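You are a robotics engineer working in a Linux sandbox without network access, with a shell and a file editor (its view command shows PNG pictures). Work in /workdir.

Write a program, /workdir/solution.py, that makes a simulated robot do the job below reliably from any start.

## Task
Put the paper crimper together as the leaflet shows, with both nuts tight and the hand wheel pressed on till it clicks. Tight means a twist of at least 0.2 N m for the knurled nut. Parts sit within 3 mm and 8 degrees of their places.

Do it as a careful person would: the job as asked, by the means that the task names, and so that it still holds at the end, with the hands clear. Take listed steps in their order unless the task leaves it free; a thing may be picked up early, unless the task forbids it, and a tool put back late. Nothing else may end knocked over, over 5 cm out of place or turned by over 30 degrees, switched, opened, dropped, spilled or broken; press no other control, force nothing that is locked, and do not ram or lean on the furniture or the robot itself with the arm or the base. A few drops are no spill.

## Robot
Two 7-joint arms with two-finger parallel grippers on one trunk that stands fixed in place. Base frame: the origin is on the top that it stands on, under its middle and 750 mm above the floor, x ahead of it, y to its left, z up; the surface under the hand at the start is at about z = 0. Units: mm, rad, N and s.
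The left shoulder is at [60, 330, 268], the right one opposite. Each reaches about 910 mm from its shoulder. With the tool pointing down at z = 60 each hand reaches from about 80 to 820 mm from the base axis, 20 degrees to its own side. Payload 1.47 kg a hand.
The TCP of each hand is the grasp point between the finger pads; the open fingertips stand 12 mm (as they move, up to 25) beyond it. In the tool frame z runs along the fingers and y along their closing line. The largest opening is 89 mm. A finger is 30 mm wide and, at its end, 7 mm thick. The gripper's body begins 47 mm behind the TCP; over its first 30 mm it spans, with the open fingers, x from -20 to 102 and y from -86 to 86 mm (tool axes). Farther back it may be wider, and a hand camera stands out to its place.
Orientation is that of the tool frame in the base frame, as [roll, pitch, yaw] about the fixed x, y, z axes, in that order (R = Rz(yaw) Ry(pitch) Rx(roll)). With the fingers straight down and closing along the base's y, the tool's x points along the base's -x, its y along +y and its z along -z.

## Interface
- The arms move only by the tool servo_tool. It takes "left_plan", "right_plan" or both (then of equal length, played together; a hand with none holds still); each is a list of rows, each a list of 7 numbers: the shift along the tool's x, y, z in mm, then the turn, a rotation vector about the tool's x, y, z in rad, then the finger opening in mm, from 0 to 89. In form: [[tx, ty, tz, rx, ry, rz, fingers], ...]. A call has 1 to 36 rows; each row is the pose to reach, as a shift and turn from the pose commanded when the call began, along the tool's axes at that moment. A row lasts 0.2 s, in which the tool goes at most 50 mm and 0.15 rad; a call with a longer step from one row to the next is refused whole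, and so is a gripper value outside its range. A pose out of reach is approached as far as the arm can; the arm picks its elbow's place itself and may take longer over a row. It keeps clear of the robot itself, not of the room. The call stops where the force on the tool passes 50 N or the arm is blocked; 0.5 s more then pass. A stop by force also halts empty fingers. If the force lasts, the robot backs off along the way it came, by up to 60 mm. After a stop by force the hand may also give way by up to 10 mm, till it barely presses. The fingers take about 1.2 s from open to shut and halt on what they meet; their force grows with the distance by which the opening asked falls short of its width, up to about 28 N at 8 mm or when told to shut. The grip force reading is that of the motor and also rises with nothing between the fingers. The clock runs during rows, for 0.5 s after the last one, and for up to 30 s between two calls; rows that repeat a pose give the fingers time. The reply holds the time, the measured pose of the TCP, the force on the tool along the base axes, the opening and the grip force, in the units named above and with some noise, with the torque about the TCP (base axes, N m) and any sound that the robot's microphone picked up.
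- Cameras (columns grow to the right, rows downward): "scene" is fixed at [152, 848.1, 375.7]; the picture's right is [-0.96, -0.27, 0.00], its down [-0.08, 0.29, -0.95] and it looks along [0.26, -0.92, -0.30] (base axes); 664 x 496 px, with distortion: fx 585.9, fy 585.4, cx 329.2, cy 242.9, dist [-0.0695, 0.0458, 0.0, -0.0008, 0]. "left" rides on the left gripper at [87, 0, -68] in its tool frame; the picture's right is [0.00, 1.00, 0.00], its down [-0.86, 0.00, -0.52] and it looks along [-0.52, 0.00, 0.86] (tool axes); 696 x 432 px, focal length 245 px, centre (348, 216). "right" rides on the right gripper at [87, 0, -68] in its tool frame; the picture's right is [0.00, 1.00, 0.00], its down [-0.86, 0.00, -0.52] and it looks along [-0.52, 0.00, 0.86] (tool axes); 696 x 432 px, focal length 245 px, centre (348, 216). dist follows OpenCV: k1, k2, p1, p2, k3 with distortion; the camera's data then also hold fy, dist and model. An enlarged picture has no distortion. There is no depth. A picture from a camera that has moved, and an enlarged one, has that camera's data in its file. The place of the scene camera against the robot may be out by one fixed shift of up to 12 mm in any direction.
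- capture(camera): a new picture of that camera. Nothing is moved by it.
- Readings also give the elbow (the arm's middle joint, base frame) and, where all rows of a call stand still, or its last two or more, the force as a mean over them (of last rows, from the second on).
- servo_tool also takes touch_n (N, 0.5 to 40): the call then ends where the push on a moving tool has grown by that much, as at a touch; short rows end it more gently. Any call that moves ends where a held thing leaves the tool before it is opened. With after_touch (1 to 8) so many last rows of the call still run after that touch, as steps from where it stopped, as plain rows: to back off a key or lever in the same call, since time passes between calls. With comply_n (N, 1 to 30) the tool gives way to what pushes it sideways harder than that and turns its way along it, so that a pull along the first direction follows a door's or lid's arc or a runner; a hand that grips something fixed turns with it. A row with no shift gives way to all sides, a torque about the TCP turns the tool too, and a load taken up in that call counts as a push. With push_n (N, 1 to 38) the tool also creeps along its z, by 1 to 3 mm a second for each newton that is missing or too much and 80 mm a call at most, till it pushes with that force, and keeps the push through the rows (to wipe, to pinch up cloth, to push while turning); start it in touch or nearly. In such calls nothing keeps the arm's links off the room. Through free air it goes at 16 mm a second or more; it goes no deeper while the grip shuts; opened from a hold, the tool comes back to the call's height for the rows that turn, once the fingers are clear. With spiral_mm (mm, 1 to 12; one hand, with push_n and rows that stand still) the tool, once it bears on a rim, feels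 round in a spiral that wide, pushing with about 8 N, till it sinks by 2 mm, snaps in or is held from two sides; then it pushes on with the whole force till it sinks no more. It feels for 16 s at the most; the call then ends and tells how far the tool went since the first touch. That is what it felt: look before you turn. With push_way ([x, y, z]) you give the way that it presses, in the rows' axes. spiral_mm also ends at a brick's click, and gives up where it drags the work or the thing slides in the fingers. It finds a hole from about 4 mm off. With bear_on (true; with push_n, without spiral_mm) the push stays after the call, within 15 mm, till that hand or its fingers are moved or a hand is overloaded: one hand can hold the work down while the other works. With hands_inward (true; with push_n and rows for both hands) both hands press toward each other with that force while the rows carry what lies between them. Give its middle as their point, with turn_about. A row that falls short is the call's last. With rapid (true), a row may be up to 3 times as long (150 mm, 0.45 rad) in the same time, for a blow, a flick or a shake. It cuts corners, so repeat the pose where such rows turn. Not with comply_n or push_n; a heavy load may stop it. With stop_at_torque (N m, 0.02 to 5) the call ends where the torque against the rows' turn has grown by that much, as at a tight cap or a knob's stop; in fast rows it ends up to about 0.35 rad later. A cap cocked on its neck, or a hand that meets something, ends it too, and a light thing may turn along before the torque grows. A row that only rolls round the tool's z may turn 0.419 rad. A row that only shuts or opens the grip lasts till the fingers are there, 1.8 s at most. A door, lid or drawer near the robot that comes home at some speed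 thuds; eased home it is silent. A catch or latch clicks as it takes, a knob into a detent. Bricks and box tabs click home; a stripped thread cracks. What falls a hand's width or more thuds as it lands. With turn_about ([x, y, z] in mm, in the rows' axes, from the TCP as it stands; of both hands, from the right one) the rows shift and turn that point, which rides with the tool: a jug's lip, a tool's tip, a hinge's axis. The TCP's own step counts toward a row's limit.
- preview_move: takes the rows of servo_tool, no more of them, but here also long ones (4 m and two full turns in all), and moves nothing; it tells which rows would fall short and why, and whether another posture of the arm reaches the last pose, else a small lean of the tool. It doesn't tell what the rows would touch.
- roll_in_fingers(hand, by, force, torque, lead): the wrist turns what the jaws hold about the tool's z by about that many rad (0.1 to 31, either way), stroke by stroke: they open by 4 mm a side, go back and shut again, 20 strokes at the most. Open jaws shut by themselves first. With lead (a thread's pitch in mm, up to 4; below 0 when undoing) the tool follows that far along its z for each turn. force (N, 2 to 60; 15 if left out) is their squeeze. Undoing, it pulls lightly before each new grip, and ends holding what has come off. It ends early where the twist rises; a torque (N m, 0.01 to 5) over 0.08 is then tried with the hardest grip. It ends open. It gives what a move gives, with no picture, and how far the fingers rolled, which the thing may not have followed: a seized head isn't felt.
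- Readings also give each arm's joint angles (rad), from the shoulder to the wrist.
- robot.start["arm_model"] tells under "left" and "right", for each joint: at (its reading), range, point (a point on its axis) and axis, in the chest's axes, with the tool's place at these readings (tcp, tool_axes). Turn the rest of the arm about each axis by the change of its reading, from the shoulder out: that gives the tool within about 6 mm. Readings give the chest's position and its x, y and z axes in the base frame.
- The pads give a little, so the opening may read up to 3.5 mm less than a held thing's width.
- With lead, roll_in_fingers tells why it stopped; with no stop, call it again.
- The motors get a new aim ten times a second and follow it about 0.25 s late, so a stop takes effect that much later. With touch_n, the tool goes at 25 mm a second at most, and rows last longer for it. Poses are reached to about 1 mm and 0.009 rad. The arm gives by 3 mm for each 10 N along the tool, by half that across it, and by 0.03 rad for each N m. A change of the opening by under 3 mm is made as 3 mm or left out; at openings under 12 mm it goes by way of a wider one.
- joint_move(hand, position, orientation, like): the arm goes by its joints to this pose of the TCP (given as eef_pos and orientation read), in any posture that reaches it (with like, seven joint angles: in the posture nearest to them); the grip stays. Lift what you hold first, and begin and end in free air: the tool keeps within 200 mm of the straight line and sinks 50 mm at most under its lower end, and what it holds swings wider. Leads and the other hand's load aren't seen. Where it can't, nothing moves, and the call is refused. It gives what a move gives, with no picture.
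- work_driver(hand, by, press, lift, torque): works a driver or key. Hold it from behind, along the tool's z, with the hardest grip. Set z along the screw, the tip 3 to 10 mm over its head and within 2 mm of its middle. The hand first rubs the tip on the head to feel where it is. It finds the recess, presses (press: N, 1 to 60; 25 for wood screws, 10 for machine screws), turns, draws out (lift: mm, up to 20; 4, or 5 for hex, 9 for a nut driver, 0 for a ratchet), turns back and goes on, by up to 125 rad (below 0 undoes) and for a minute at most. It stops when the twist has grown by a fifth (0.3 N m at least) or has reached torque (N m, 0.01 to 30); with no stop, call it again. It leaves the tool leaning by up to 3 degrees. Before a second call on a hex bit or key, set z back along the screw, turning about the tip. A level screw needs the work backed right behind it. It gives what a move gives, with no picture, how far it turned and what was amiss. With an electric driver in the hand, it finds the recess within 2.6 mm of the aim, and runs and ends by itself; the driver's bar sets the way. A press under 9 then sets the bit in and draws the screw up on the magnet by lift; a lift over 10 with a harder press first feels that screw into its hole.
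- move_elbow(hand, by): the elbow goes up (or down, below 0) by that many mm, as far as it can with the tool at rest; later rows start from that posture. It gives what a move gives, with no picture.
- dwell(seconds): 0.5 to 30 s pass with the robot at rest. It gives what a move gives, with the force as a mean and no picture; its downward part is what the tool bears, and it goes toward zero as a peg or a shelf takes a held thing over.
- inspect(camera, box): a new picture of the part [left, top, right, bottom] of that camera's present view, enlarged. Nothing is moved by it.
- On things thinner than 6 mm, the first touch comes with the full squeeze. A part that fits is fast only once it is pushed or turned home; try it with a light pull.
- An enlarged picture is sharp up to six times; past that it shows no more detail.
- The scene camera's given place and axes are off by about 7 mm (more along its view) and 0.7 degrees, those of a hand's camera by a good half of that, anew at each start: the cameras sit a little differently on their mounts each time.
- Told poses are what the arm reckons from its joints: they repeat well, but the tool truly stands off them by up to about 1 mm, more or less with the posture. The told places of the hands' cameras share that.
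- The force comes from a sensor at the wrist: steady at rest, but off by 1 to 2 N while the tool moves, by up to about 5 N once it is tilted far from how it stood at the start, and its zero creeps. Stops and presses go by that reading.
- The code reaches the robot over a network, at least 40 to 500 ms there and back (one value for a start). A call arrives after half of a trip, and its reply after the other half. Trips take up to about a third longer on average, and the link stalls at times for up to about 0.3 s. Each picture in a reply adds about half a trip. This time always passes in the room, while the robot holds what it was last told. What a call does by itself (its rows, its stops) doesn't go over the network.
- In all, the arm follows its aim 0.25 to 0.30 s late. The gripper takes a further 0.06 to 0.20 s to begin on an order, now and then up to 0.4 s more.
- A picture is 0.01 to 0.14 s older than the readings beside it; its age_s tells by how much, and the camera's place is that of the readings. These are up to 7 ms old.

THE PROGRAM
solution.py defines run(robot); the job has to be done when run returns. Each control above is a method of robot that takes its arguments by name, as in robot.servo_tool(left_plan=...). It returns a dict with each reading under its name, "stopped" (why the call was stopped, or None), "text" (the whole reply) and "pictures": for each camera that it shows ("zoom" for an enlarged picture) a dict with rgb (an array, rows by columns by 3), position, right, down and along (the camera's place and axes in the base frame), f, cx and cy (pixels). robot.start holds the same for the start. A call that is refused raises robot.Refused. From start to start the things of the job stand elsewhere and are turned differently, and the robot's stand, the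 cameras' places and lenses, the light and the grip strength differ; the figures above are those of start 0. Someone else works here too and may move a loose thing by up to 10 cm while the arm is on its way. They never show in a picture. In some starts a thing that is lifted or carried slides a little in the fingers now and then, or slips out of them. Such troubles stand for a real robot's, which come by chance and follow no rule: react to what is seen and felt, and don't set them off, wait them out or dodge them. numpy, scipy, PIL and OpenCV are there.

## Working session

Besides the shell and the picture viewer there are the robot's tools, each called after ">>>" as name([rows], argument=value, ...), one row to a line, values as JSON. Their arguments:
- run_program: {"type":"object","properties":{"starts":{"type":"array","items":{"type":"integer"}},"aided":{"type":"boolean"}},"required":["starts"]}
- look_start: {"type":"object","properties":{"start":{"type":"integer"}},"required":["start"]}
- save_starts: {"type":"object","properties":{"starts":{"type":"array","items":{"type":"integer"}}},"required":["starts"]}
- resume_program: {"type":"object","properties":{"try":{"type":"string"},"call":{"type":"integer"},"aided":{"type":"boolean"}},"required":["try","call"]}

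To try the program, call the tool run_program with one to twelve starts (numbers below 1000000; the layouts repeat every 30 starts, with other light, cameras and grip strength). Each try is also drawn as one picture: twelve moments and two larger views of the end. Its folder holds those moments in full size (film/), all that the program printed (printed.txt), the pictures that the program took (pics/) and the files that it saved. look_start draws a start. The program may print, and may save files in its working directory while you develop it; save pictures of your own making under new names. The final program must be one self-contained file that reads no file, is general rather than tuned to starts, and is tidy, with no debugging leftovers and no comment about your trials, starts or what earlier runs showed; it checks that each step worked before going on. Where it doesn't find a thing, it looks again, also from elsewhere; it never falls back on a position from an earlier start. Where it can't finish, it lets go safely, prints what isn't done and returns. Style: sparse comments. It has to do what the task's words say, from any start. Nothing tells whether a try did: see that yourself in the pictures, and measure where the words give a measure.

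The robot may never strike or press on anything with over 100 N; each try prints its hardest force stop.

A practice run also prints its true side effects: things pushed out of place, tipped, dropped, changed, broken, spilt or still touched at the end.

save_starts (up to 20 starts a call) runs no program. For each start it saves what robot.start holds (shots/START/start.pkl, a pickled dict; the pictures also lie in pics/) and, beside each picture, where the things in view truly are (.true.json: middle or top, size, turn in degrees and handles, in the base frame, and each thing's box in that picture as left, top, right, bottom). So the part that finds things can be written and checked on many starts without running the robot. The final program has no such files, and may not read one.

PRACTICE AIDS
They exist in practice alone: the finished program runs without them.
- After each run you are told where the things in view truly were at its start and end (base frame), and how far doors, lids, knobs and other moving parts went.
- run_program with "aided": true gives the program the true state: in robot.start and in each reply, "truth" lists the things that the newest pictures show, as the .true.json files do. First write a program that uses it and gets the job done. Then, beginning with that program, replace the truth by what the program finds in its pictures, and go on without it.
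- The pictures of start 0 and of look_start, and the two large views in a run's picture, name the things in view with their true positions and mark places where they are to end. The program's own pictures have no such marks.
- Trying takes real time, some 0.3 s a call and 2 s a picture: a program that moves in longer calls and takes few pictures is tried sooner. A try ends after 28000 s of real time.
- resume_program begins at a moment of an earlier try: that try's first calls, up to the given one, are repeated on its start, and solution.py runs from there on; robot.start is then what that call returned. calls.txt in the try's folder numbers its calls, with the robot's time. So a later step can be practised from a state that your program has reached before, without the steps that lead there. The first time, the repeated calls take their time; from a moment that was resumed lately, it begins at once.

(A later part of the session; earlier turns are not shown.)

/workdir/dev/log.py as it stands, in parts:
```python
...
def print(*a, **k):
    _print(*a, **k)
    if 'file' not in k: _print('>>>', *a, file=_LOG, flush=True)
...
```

>>> run_program(starts=[60,62,63,64,67,70])

```text
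start 60: the program ran to its end; ended at 1067 s after 611 calls; force stops 0; side effects: none; picture: runs/027_start60/film.png
truly, at the start (base frame, mm): crimper frame middle [259.0, -33.0, 70.0], turned -172.0 degrees; bearing block middle [284.0, -110.0, 13.0], turned -12.0 degrees; pressure block middle [285.0, -253.0, 22.0], turned -172.0 degrees; bearing block middle [303.0, -317.0, 22.0], turned -120.0 degrees; pressure block middle [214.0, -420.0, 22.0], turned -132.0 degrees; drive roller middle [193.0, 291.0, 23.0], turned 178.0 degrees; top roller middle [283.0, 299.0, 23.0], turned 178.0 degrees; bridge plate middle [188.0, -277.0, 23.0], turned -97.0 degrees; knurled nut middle [417.0, -299.0, 10.0], turned -124.0 degrees; knurled nut middle [326.0, -225.0, 19.0], turned -115.0 degrees; hand wheel middle [315.0, 158.0, 22.0], turned 60.0 degrees; glue nozzle middle [480.0, -345.0, 169.0], turned to 120.0 degrees (shut 0.0, open 120.0); glue bottle collar middle [480.0, -345.0, 150.0], turned -128.0 degrees; glue bottle middle [480.0, -345.0, 78.0], turned -128.0 degrees; wide three-petal cone middle [432.0, 96.0, 18.0], its own corners [[397.0, 130.0, 16.0], [405.0, 57.0, 9.0], [423.0, 57.0, 30.0], [458.0, 102.0, 3.0]], 49% lying open; narrow three-petal cone middle [429.0, 14.0, 27.0], its own corners [[403.0, 43.0, 2.0], [417.0, -24.0, 2.0], [454.0, -14.0, 2.0], [460.0, 41.0, 1.0]], 67% lying open
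truly, at the end (base frame, mm): crimper frame middle [259.0, -33.0, 70.0], turned -172.0 degrees; bearing block middle [209.0, -41.0, 27.0], turned -172.0 degrees; pressure block middle [210.0, -40.0, 97.0], turned -172.0 degrees; bearing block middle [309.0, -26.0, 27.0], turned -172.0 degrees; pressure block middle [309.0, -26.0, 97.0], turned -172.0 degrees; drive roller middle [271.0, -32.0, 48.0], turned 98.0 degrees; top roller middle [260.0, -33.0, 76.0], turned 98.0 degrees; bridge plate middle [260.0, -34.0, 125.0], turned -172.0 degrees; knurled nut middle [385.0, -367.0, 10.0], turned -17.0 degrees; knurled nut middle [306.0, -9.0, 130.0], turned -132.0 degrees; hand wheel middle [315.0, 157.0, 22.0], turned 60.0 degrees; thirty second key middle [207.0, -559.0, 99.0], slid to -0.0 (shut 0.0, open 2.0); sixty second key middle [207.0, -589.0, 99.0], slid to -0.0 (shut 0.0, open 2.0); nail lamp middle [248.0, -564.0, 50.0], turned -90.0 degrees; glue nozzle middle [488.0, -346.0, 169.0], turned to 120.0 degrees (shut 0.0, open 120.0); glue bottle collar middle [488.0, -346.0, 150.0], turned -127.0 degrees
truly, parts that move: glue nozzle turns from 0 (shut) to 120 (open) degrees: 120 at the start, 120 to 120 on the way, 120 at the end; thirty second key slides from 0 (shut) to 2 (open) mm: -0 at the start, -0 to -0 on the way, -0 at the end; sixty second key slides from 0 (shut) to 2 (open) mm: -0 at the start, -0 to -0 on the way, -0 at the end
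pressure block: joint_move was refused: it found no way there; nothing moved
bridge plate: joint_move was refused: it found no way there; nothing moved
nut: it slipped out of the fingers
nut: the frame was not found
nut: the frame was not found
nut: the frame was not found
nut: the frame was not found
nut: the frame was not found
nut: the frame was not found
nut: the frame was not found
nut: the frame was not found
nut: the frame was not found
Stopped: the nut could not be fitted. Not fitted: nut, hand wheel

start 62: the program ran to its end; ended at 1174 s after 586 calls; force stops 0; side effects: none; picture: runs/027_start62/film.png
truly, at the start (base frame, mm): crimper frame middle [225.0, -3.0, 70.0], turned 98.0 degrees; bearing block middle [335.0, -212.0, 22.0], turned 141.0 degrees; pressure block middle [292.0, -144.0, 22.0], turned -64.0 degrees; bearing block middle [358.0, -419.0, 22.0], turned 160.0 degrees; pressure block middle [285.0, -375.0, 22.0], turned -149.0 degrees; drive roller middle [184.0, 304.0, 23.0], turned 179.0 degrees; top roller middle [274.0, 313.0, 23.0], turned 179.0 degrees; bridge plate middle [189.0, -227.0, 23.0], turned 160.0 degrees; knurled nut middle [186.0, -371.0, 19.0], turned -8.0 degrees; knurled nut middle [189.0, -420.0, 19.0], turned 166.0 degrees; hand wheel middle [293.0, 190.0, 22.0], turned -19.0 degrees; glue nozzle middle [480.0, -345.0, 169.0], turned to 120.0 degrees (shut 0.0, open 120.0); glue bottle collar middle [480.0, -345.0, 150.0], turned -128.0 degrees; glue bottle middle [480.0, -345.0, 78.0], turned -128.0 degrees; paper bud middle [520.0, -169.0, 4.0], its own corners [[504.0, -158.0, 5.0], [502.0, -172.0, 5.0], [535.0, -175.0, 2.0], [536.0, -171.0, 2.0]], 100% lying open; parts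 board middle [262.0, -285.0, 5.0], turned -90.0 degrees
truly, at the end (base frame, mm): crimper frame middle [225.0, -2.0, 70.0], turned 98.0 degrees; bearing block middle [218.0, 48.0, 27.0], turned 98.0 degrees; pressure block middle [233.0, -52.0, 97.0], turned -81.0 degrees; pressure block middle [218.0, 47.0, 97.0], turned -82.0 degrees; drive roller middle [226.0, -11.0, 48.0], turned 8.0 degrees; top roller middle [225.0, -1.0, 76.0], turned -172.0 degrees; bridge plate middle [225.0, -2.0, 125.0], turned 98.0 degrees; knurled nut middle [201.0, 45.0, 130.0], turned -16.0 degrees; knurled nut middle [249.0, -49.0, 130.0], turned 150.0 degrees; hand wheel middle [236.0, -78.0, 48.0], turned 8.0 degrees; thirty second key middle [207.0, -559.0, 99.0], slid to -0.0 (shut 0.0, open 2.0); sixty second key middle [207.0, -589.0, 99.0], slid to -0.0 (shut 0.0, open 2.0); nail lamp middle [248.0, -564.0, 50.0], turned -90.0 degrees; glue nozzle middle [480.0, -345.0, 169.0], turned to 120.0 degrees (shut 0.0, open 120.0); glue bottle collar middle [480.0, -345.0, 150.0], turned -128.0 degrees; paper calyx middle [239.0, 501.0, 17.0], its own corners [[217.0, 522.0, 0.0], [212.0, 487.0, 0.0], [244.0, 472.0, 0.0], [252.0, 528.0, 0.0]], 100% lying open
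truly, parts that move: glue nozzle turns from 0 (shut) to 120 (open) degrees: 120 at the start, 120 to 120 on the way, 120 at the end; thirty second key slides from 0 (shut) to 2 (open) mm: -0 at the start, -0 to -0 on the way, -0 at the end; sixty second key slides from 0 (shut) to 2 (open) mm: -0 at the start, -0 to -0 on the way, -0 at the end
pressure block: joint_move was refused: it found no way there; nothing moved
bridge plate: joint_move was refused: it found no way there; nothing moved
bridge plate: joint_move was refused: it found no way there; nothing moved
bridge plate: joint_move was refused: it found no way there; nothing moved
nut: joint_move was refused: it found no way there; nothing moved
nut: joint_move was refused: it found no way there; nothing moved
The crimper is together.

start 63: the program ran to its end; ended at 1128 s after 597 calls; force stops 0; side effects: crimp wheel is still touched; picture: runs/027_start63/film.png
truly, at the start (base frame, mm): crimper frame middle [280.0, 13.0, 70.0], turned 103.0 degrees; bearing block middle [352.0, -169.0, 22.0], turned -166.0 degrees; pressure block middle [195.0, -364.0, 22.0], turned 24.0 degrees; bearing block middle [360.0, -391.0, 22.0], turned -48.0 degrees; pressure block middle [261.0, -421.0, 22.0], turned -7.0 degrees; drive roller middle [212.0, 323.0, 23.0], turned -177.0 degrees; top roller middle [301.0, 338.0, 23.0], turned -177.0 degrees; bridge plate middle [190.0, -259.0, 23.0], turned -89.0 degrees; knurled nut middle [349.0, -231.0, 19.0], turned 30.0 degrees; knurled nut middle [360.0, -280.0, 19.0], turned -15.0 degrees; hand wheel middle [348.0, 221.0, 22.0], turned -25.0 degrees; glue nozzle middle [480.0, -345.0, 169.0], turned to 120.0 degrees (shut 0.0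, open 120.0); glue bottle collar middle [480.0, -345.0, 150.0], turned -128.0 degrees; glue bottle middle [480.0, -345.0, 78.0], turned -128.0 degrees; wide three-petal cone middle [432.0, 96.0, 18.0], its own corners [[397.0, 130.0, 16.0], [405.0, 57.0, 9.0], [423.0, 57.0, 30.0], [458.0, 102.0, 3.0]], 49% lying open; narrow three-petal cone middle [429.0, 14.0, 27.0], its own corners [[403.0, 43.0, 2.0], [417.0, -24.0, 2.0], [454.0, -14.0, 2.0], [460.0, 41.0, 1.0]], 67% lying open
truly, at the end (base frame, mm): crimper frame middle [280.0, 13.0, 70.0], turned 103.0 degrees; bearing block middle [268.0, 62.0, 27.0], turned -77.0 degrees; pressure block middle [291.0, -37.0, 97.0], turned 103.0 degrees; bearing block middle [291.0, -36.0, 27.0], turned -77.0 degrees; pressure block middle [268.0, 61.0, 97.0], turned -77.0 degrees; drive roller middle [282.0, 4.0, 48.0], turned 14.0 degrees; top roller middle [280.0, 13.0, 76.0], turned -167.0 degrees; bridge plate middle [281.0, 12.0, 125.0], turned -77.0 degrees; knurled nut middle [252.0, 57.0, 130.0], turned -4.0 degrees; knurled nut middle [308.0, -32.0, 130.0], turned 112.0 degrees; hand wheel middle [287.0, 501.0, 312.0], turned -143.0 degrees; thirty second key middle [207.0, -559.0, 99.0], slid to -0.0 (shut 0.0, open 2.0); sixty second key middle [207.0, -589.0, 99.0], slid to -0.0 (shut 0.0, open 2.0); nail lamp middle [248.0, -564.0, 50.0], turned -90.0 degrees; glue nozzle middle [480.0, -345.0, 169.0], turned to 120.0 degrees (shut 0.0, open 120.0); glue bottle collar middle [480.0, -345.0, 150.0], turned -128.0 degrees
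truly, parts that move: glue nozzle turns from 0 (shut) to 120 (open) degrees: 120 at the start, 120 to 120 on the way, 120 at the end; thirty second key slides from 0 (shut) to 2 (open) mm: -0 at the start, -0 to -0 on the way, -0 at the end; sixty second key slides from 0 (shut) to 2 (open) mm: -0 at the start, -0 to -0 on the way, -0 at the end
pressure block: joint_move was refused: it found no way there; nothing moved
nut: it slipped out of the fingers
hand wheel: it did not click
hand wheel: joint_move was refused: it found no way there; nothing moved
hand wheel: joint_move was refused: it found no way there; nothing moved
hand wheel: joint_move was refused: it found no way there; nothing moved
hand wheel: joint_move was refused: it found no way there; nothing moved
hand wheel: joint_move was refused: it found no way there; nothing moved
hand wheel: joint_move was refused: it found no way there; nothing moved
hand wheel: joint_move was refused: it found no way there; nothing moved
hand wheel: joint_move was refused: it found no way there; nothing moved
hand wheel: joint_move was refused: it found no way there; nothing moved
Stopped: the hand wheel could not be fitted. Not fitted: hand wheel
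joint_move was refused: it found no way there; nothing moved
joint_move was refused: it found no way there; nothing moved

start 64: the program ran to its end; ended at 191 s after 128 calls; force stops 0; side effects: crimp pad1 is still touched; picture: runs/027_start64/film.png
truly, at the start (base frame, mm): crimper frame middle [315.0, 27.0, 70.0], turned -77.0 degrees; bearing block middle [381.0, -276.0, 10.0], turned -123.0 degrees; pressure block middle [294.0, -217.0, 22.0], turned 151.0 degrees; bearing block middle [183.0, -247.0, 22.0], turned -68.0 degrees; pressure block middle [344.0, -314.0, 22.0], turned 12.0 degrees; drive roller middle [204.0, 316.0, 23.0], turned -171.0 degrees; top roller middle [291.0, 340.0, 23.0], turned -171.0 degrees; bridge plate middle [343.0, -148.0, 23.0], turned -174.0 degrees; knurled nut middle [268.0, -423.0, 19.0], turned -165.0 degrees; knurled nut middle [345.0, -397.0, 19.0], turned 66.0 degrees; hand wheel middle [354.0, 231.0, 22.0], turned -31.0 degrees; glue nozzle middle [480.0, -345.0, 169.0], turned to 120.0 degrees (shut 0.0, open 120.0); glue bottle collar middle [480.0, -345.0, 150.0], turned -128.0 degrees; wide three-petal cone middle [432.0, 97.0, 18.0], its own corners [[397.0, 130.0, 16.0], [405.0, 57.0, 9.0], [423.0, 57.0, 30.0], [458.0, 103.0, 3.0]], 49% lying open; narrow three-petal cone middle [429.0, 14.0, 27.0], its own corners [[403.0, 43.0, 2.0], [417.0, -24.0, 2.0], [454.0, -14.0, 2.0], [460.0, 41.0, 1.0]], 67% lying open; wide two-petal cone middle [496.0, -36.0, 11.0], its own corners [[466.0, -28.0, 23.0], [486.0, -63.0, 1.0], [497.0, -70.0, 15.0], [514.0, -21.0, 4.0]], 47% lying open
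truly, at the end (base frame, mm): crimper frame middle [315.0, 27.0, 70.0], turned -77.0 degrees; bearing block middle [381.0, -276.0, 10.0], turned -123.0 degrees; pressure block middle [294.0, -217.0, 22.0], turned 151.0 degrees; bearing block middle [277.0, -507.0, 308.0], turned -47.0 degrees; pressure block middle [344.0, -314.0, 22.0], turned 12.0 degrees; drive roller middle [204.0, 316.0, 23.0], turned -171.0 degrees; top roller middle [291.0, 340.0, 23.0], turned -171.0 degrees; bridge plate middle [343.0, -148.0, 23.0], turned -174.0 degrees; knurled nut middle [268.0, -423.0, 19.0], turned -165.0 degrees; knurled nut middle [345.0, -397.0, 19.0], turned 66.0 degrees; hand wheel middle [354.0, 231.0, 22.0], turned -31.0 degrees; thirty second key middle [207.0, -559.0, 99.0], slid to -0.0 (shut 0.0, open 2.0); sixty second key middle [207.0, -589.0, 99.0], slid to -0.0 (shut 0.0, open 2.0); nail lamp middle [249.0, -564.0, 50.0], turned -90.0 degrees; glue nozzle middle [480.0, -345.0, 169.0], turned to 120.0 degrees (shut 0.0, open 120.0); glue bottle collar middle [480.0, -345.0, 150.0], turned -128.0 degrees
truly, parts that move: glue nozzle turns from 0 (shut) to 120 (open) degrees: 120 at the start, 120 to 120 on the way, 120 at the end; thirty second key slides from 0 (shut) to 2 (open) mm: -0 at the start, -0 to -0 on the way, -0 at the end; sixty second key slides from 0 (shut) to 2 (open) mm: -0 at the start, -0 to -0 on the way, -0 at the end
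bearing block: it does not go in
bearing block: joint_move was refused: it found no way there; nothing moved
bearing block: joint_move was refused: it found no way there; nothing moved
bearing block: joint_move was refused: it found no way there; nothing moved
bearing block: joint_move was refused: it found no way there; nothing moved
bearing block: joint_move was refused: it found no way there; nothing moved
bearing block: joint_move was refused: it found no way there; nothing moved
bearing block: joint_move was refused: it found no way there; nothing moved
bearing block: joint_move was refused: it found no way there; nothing moved
bearing block: joint_move was refused: it found no way there; nothing moved
Stopped: the bearing block could not be fitted. Not fitted: bearing block, bearing block, drive roller, top roller, pressure block, pressure block, bridge plate, nut, nut, hand wheel
joint_move was refused: it found no way there; nothing moved
joint_move was refused: it found no way there; nothing moved

start 67: the program ran to its end; ended at 1165 s after 635 calls; force stops 0; side effects: none; picture: runs/027_start67/film.png
truly, at the start (base frame, mm): crimper frame middle [295.0, 4.0, 70.0], turned -107.0 degrees; bearing block middle [195.0, -324.0, 22.0], turned 63.0 degrees; pressure block middle [295.0, -233.0, 22.0], turned 90.0 degrees; bearing block middle [249.0, -320.0, 22.0], turned -81.0 degrees; pressure block middle [321.0, -114.0, 10.0], turned -144.0 degrees; drive roller middle [211.0, 300.0, 23.0], turned -180.0 degrees; top roller middle [301.0, 311.0, 23.0], turned -180.0 degrees; bridge plate middle [188.0, -124.0, 20.0], turned 180.0 degrees; knurled nut middle [304.0, -392.0, 19.0], turned 113.0 degrees; knurled nut middle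 [387.0, -398.0, 13.0], turned -90.0 degrees; hand wheel middle [183.0, 179.0, 22.0], turned -97.0 degrees; glue nozzle middle [480.0, -345.0, 169.0], turned to 120.0 degrees (shut 0.0, open 120.0); glue bottle collar middle [480.0, -345.0, 150.0], turned -128.0 degrees; glue bottle middle [480.0, -345.0, 78.0], turned -128.0 degrees; paper bud middle [520.0, -169.0, 4.0], its own corners [[504.0, -158.0, 5.0], [502.0, -172.0, 5.0], [535.0, -175.0, 2.0], [536.0, -171.0, 2.0]], 100% lying open; one-petal cone middle [540.0, -101.0, 6.0], its own corners [[524.0, -89.0, 13.0], [523.0, -111.0, 11.0], [557.0, -103.0, 2.0], [557.0, -99.0, 2.0]], 84% lying open
truly, at the end (base frame, mm): crimper frame middle [295.0, 4.0, 70.0], turned -107.0 degrees; bearing block middle [280.0, -45.0, 27.0], turned 73.0 degrees; pressure block middle [310.0, 51.0, 97.0], turned 73.0 degrees; bearing block middle [310.0, 52.0, 27.0], turned -107.0 degrees; drive roller middle [298.0, 13.0, 48.0], turned 163.0 degrees; top roller middle [295.0, 2.0, 76.0], turned 163.0 degrees; bridge plate middle [296.0, 4.0, 125.0], turned -107.0 degrees; knurled nut middle [296.0, -49.0, 130.0], turned 79.0 degrees; knurled nut middle [293.0, 57.0, 130.0], turned -179.0 degrees; hand wheel middle [318.0, 77.0, 48.0], turned 163.0 degrees; thirty second key middle [207.0, -559.0, 99.0], slid to -0.0 (shut 0.0, open 2.0); sixty second key middle [207.0, -589.0, 99.0], slid to -0.0 (shut 0.0, open 2.0); nail lamp middle [248.0, -564.0, 50.0], turned -90.0 degrees; glue nozzle middle [480.0, -345.0, 169.0], turned to 120.0 degrees (shut 0.0, open 120.0); glue bottle collar middle [480.0, -345.0, 150.0], turned -128.0 degrees; bird house ornament middle [509.0, -607.0, 138.0], turned -144.0 degrees
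truly, parts that move: glue nozzle turns from 0 (shut) to 120 (open) degrees: 120 at the start, 120 to 120 on the way, 120 at the end; thirty second key slides from 0 (shut) to 2 (open) mm: -0 at the start, -0 to -0 on the way, -0 at the end; sixty second key slides from 0 (shut) to 2 (open) mm: -0 at the start, -0 to -0 on the way, -0 at the end
nut: joint_move was refused: it found no way there; nothing moved
nut: joint_move was refused: it found no way there; nothing moved
nut: joint_move was refused: it found no way there; nothing moved
nut: joint_move was refused: it found no way there; nothing moved
nut: it slipped out of the fingers
The crimper is together.

start 70: the program ran to its end; ended at 744 s after 475 calls; force stops 0; side effects: none; picture: runs/027_start70/film.png
truly, at the start (base frame, mm): crimper frame middle [260.0, -27.0, 70.0], turned -96.0 degrees; bearing block middle [380.0, -309.0, 13.0], turned 72.0 degrees; pressure block middle [377.0, -206.0, 17.0], turned -77.0 degrees; bearing block middle [297.0, -226.0, 22.0], turned -93.0 degrees; pressure block middle [358.0, -333.0, 22.0], turned -128.0 degrees; drive roller middle [184.0, 315.0, 23.0], turned 179.0 degrees; top roller middle [274.0, 325.0, 23.0], turned 179.0 degrees; bridge plate middle [182.0, -207.0, 23.0], turned 143.0 degrees; knurled nut middle [308.0, -171.0, 19.0], turned -145.0 degrees; knurled nut middle [315.0, -276.0, 19.0], turned 75.0 degrees; hand wheel middle [295.0, 140.0, 22.0], turned -40.0 degrees; glue nozzle middle [480.0, -345.0, 169.0], turned to 120.0 degrees (shut 0.0, open 120.0); glue bottle collar middle [480.0, -345.0, 150.0], turned -128.0 degrees; wide three-petal cone middle [432.0, 96.0, 18.0], its own corners [[397.0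, 130.0, 16.0], [405.0, 57.0, 9.0], [423.0, 57.0, 30.0], [458.0, 102.0, 3.0]], 49% lying open; narrow three-petal cone middle [429.0, 14.0, 27.0], its own corners [[403.0, 43.0, 2.0], [417.0, -24.0, 2.0], [454.0, -14.0, 2.0], [460.0, 41.0, 1.0]], 67% lying open; flattened three-petal cone middle [509.0, 186.0, 12.0], its own corners [[501.0, 207.0, 1.0], [474.0, 158.0, 0.0], [560.0, 142.0, 5.0], [505.0, 208.0, 3.0]], 62% lying open
truly, at the end (base frame, mm): crimper frame middle [260.0, -27.0, 70.0], turned -96.0 degrees; pressure block middle [254.0, -77.0, 97.0], turned -95.0 degrees; bearing block middle [265.0, 23.0, 27.0], turned -96.0 degrees; drive roller middle [261.0, -16.0, 48.0], turned 174.0 degrees; top roller middle [260.0, -26.0, 76.0], turned 174.0 degrees; bridge plate middle [225.0, -230.0, 23.0], turned -180.0 degrees; knurled nut middle [308.0, -171.0, 19.0], turned -145.0 degrees; knurled nut middle [315.0, -276.0, 19.0], turned 75.0 degrees; hand wheel middle [296.0, 140.0, 22.0], turned -41.0 degrees; thirty second key middle [207.0, -559.0, 99.0], slid to -0.0 (shut 0.0, open 2.0); sixty second key middle [207.0, -589.0, 99.0], slid to -0.0 (shut 0.0, open 2.0); nail lamp middle [248.0, -564.0, 50.0], turned -90.0 degrees; glue nozzle middle [480.0, -345.0, 169.0], turned to 120.0 degrees (shut 0.0, open 120.0); glue bottle collar middle [480.0, -345.0, 150.0], turned -128.0 degrees; paper calyx middle [239.0, 501.0, 17.0], its own corners [[217.0, 522.0, 0.0], [212.0, 487.0, 0.0], [244.0, 472.0, 0.0], [252.0, 528.0, 0.0]], 100% lying open; bird house ornament middle [509.0, -607.0, 138.0], turned -144.0 degrees
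truly, parts that move: glue nozzle turns from 0 (shut) to 120 (open) degrees: 120 at the start, 120 to 120 on the way, 120 at the end; thirty second key slides from 0 (shut) to 2 (open) mm: -0 at the start, -0 to -0 on the way, -0 at the end; sixty second key slides from 0 (shut) to 2 (open) mm: -0 at the start, -0 to -0 on the way, -0 at the end
bridge plate: joint_move was refused: it found no way there; nothing moved
bridge plate: joint_move was refused: it found no way there; nothing moved
bridge plate: joint_move was refused: it found no way there; nothing moved
bridge plate: joint_move was refused: it found no way there; nothing moved
bridge plate: joint_move was refused: it found no way there; nothing moved
bridge plate: joint_move was refused: it found no way there; nothing moved
bridge plate: joint_move was refused: it found no way there; nothing moved
bridge plate: joint_move was refused: it found no way there; nothing moved
bridge plate: joint_move was refused: it found no way there; nothing moved
bridge plate: joint_move was refused: it found no way there; nothing moved
Stopped: the bridge plate could not be fitted. Not fitted: bridge plate, nut, nut, hand wheel
```

```bash
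cd /workdir/runs; grep -h -A0 "REFUSED" 027_*/log.txt | sed 's/.*nothing moved//' | python3 -c "
import sys,collections
c=collections.Counter(str([round(x) for x in eval(l)]) for l in sys.stdin); print(c)"; grep -v -E "frame 0|load 0" 027_start64/log.txt | sed -n 2,32p | cut -c1-190; grep -h real 027*/log.txt
```

```text
#46 71s end 1
#55 85s locate bearing block [ 184. -248.] -> [ 183.1 -246.6   21.1][  0.  -0. 112.] up [ 0. -0.  1.] 0.78 3
#55 85s plan right c3.4 w20 g13 30>30 seat
#63 103s picked ov 0.81 0.69 op 19.7 held [0.2 0.  0.5] F [ 0.2  0.4 -1. ]
#63 103s insert
#72 115s     ! servo_tool {'stopped': 'stopped in row 10 (right hand): the force on the tool changed by as much as was asked; the', 'stopped in row 10 (right hand)': 'the force on the tool c
#77 121s     ! servo_tool {'stopped': 'stopped in row 8 (right hand): the force on the tool changed by as much as was asked; the ', 'stopped in row 8 (right hand)': 'the force on the tool ch
#80 126s     ! servo_tool {'stopped': 'stopped in row 7 (right hand): the force on the tool changed by as much as was asked; the ', 'stopped in row 7 (right hand)': 'the force on the tool ch
#83 130s     ! servo_tool {'stopped': 'stopped in row 8 (right hand): the force on the tool changed by as much as was asked; the ', 'stopped in row 8 (right hand)': 'the force on the tool ch
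#86 135s     ! servo_tool {'stopped': 'stopped in row 8 (right hand): the force on the tool changed by as much as was asked; the ', 'stopped in row 8 (right hand)': 'the force on the tool ch
#89 140s     ! servo_tool {'stopped': 'stopped in row 8 (right hand): the force on the tool changed by as much as was asked; the ', 'stopped in row 8 (right hand)': 'the force on the tool ch
#92 144s     ! servo_tool {'stopped': 'stopped in row 8 (right hand): the force on the tool changed by as much as was asked; the ', 'stopped in row 8 (right hand)': 'the force on the tool ch
#95 149s     ! servo_tool {'stopped': 'stopped in row 8 (right hand): the force on the tool changed by as much as was asked; the ', 'stopped in row 8 (right hand)': 'the force on the tool ch
#98 154s     ! servo_tool {'stopped': 'stopped in row 7 (right hand): the force on the tool changed by as much as was asked; the ', 'stopped in row 7 (right hand)': 'the force on the tool ch
#101 158s     ! servo_tool {'stopped': 'stopped in row 7 (right hand): the force on the tool changed by as much as was asked; the ', 'stopped in row 7 (right hand)': 'the force on the tool c
#104 163s     ! servo_tool {'stopped': 'stopped in row 7 (right hand): the force on the tool changed by as much as was asked; the ', 'stopped in row 7 (right hand)': 'the force on the tool c
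#107 168s     ! servo_tool {'stopped': 'stopped in row 8 (right hand): the force on the tool changed by as much as was asked; the ', 'stopped in row 8 (right hand)': 'the force on the tool c
#110 172s     ! servo_tool {'stopped': 'stopped in row 7 (right hand): the force on the tool changed by as much as was asked; the ', 'stopped in row 7 (right hand)': 'the force on the tool c
#113 177s     ! servo_tool {'stopped': 'stopped in row 8 (right hand): the force on the tool changed by as much as was asked; the ', 'stopped in row 8 (right hand)': 'the force on the tool c
#115 179s insert FAILED it does not go in 0.73
>>> bearing block: it does not go in
#116 181s set_down
#117 181s     REFUSED joint_move it found no way there; nothing moved [254.7844063420088, -293.56134715431455, 235.15987205266623]
#117 181s set_down FAILED joint_move was refused: it found no way there; nothing moved 
>>> bearing block: joint_move was refused: it found no way there; nothing moved
#117 181s set_down
#118 181s     REFUSED joint_move it found no way there; nothing moved [254.7844063420088, -293.56134715431455, 235.15987205266623]
#118 181s set_down FAILED joint_move was refused: it found no way there; nothing moved 
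>>> bearing block: joint_move was refused: it found no way there; nothing moved
#118 181s set_down
#119 181s     REFUSED joint_move it found no way there; nothing moved [254.7844063420088, -293.56134715431455, 235.15987205266623]
#611 1067s real 1466 cpu 54
#586 1174s real 1636 cpu 65
#597 1128s real 1621 cpu 58
#128 191s real 288 cpu 11
#635 1164s real 1639 cpu 65
#475 744s real 1096 cpu 52Traceback (most recent call last):
  File "<string>", line 3, in <module>
    c=collections.Counter(str([round(x) for x in eval(l)]) for l in sys.stdin); print(c)
    self.update(iterable, **kwds)
    ~~~~~~~~~~~^^^^^^^^^^^^^^^^^^
    _count_elements(self, iterable)
    ~~~~~~~~~~~~~~~^^^^^^^^^^^^^^^^
  File "<string>", line 3, in <genexpr>
    c=collections.Counter(str([round(x) for x in eval(l)]) for l in sys.stdin); print(c)
                                                 ~~~~^^^
  File "<string>", line 1
    --
      ^
SyntaxError: invalid syntax
```

```bash
cd /workdir/runs; sed -n '/locate hand wheel/,$p' 027_start63/log.txt | head -24 | cut -c1-200; echo; sed -n '/SEATED nut/,$p' 027_start60/log.txt | head -24 | cut -c1-200
```

```text
#559 1063s locate hand wheel [350. 224.] -> [349.4 220.7  24.4][  0.   0. -25.] up [-0. -0.  1.] 0.64 3
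#559 1063s plan left c2.7 w45 g13 60>33 seat
#567 1087s picked ov 0.94 0.89 op 44.5 held [-0.1  0.   0.1] F [ 0.7 -0.2 -1.2]
#567 1087s insert
#569 1092s   load 0.84 [ 0.5 -0.4 -0.2][ 0.4  0.1 -0.6]
#570 1092s   frame 0.74 [ 1.8  1.6 -0.8][ 0.1 -0.3  0.1]
#572 1096s   frame 0.64 [ 0.4 -2.1  0.5][0.1 0.  0.2]
#573 1096s   stub 0.65 [-80.8   0.2  47.8]
#575 1099s   load 0.85 [ 0.  0. -0.][ 0.1 -0.  -0.2]
#577 1105s   press
#584 1117s   press FAILED it did not click 
#584 1117s insert FAILED it did not click 
>>> hand wheel: it did not click
#585 1119s set_down
#586 1119s     REFUSED joint_move it found no way there; nothing moved [311.9793271920462, -164.38649982095703, 224.38962163085483]
#586 1119s set_down FAILED joint_move was refused: it found no way there; nothing moved 
>>> hand wheel: joint_move was refused: it found no way there; nothing moved
#586 1119s set_down
#587 1119s     REFUSED joint_move it found no way there; nothing moved [311.9793271920462, -164.38649982095703, 224.38962163085483]
#587 1119s set_down FAILED joint_move was refused: it found no way there; nothing moved 
>>> hand wheel: joint_move was refused: it found no way there; nothing moved
#587 1119s set_down
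#588 1119s     REFUSED joint_move it found no way there; nothing moved [311.9793271920462, -164.38649982095703, 224.38962163085483]
#588 1119s set_down FAILED joint_move was refused: it found no way there; nothing moved 

#401 734s SEATED nut ov 0.68 0.65 [ 0.2  0.  -0.2][-0.1  0.1  0. ]
#410 744s locate nut [ 416. -292.] -> [ 418.4 -299.4    9.2][ -6. 180.   0.] up [-0.  0. -1.] 0.45 3
#410 744s plan right c2.5 w26 g13 0>0 [ 320.  -230.    18.5]
#418 765s     ! servo_tool {'stopped': 'stopped in row 7 (right hand): the held thing left the tool; the commanded pose is now the', 'stopped in row 7 (right hand)': 'the held thing left the tool; the
#419 766s pick FAILED it slipped out of the fingers 0.58
>>> nut: it slipped out of the fingers
#442 803s survey FAILED the frame was not found 0.12
>>> nut: the frame was not found
#463 835s survey FAILED the frame was not found 0.11
>>> nut: the frame was not found
#484 868s survey FAILED the frame was not found 0.11
>>> nut: the frame was not found
#505 900s survey FAILED the frame was not found 0.12
>>> nut: the frame was not found
#526 932s survey FAILED the frame was not found 0.12
>>> nut: the frame was not found
#547 965s survey FAILED the frame was not found 0.11
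>>> nut: the frame was not found
#568 997s survey FAILED the frame was not found 0.11
>>> nut: the frame was not found
#589 1030s survey FAILED the frame was not found 0.12
>>> nut: the frame was not found
#610 1062s survey FAILED the frame was not found 0.11
>>> nut: the frame was not found
```

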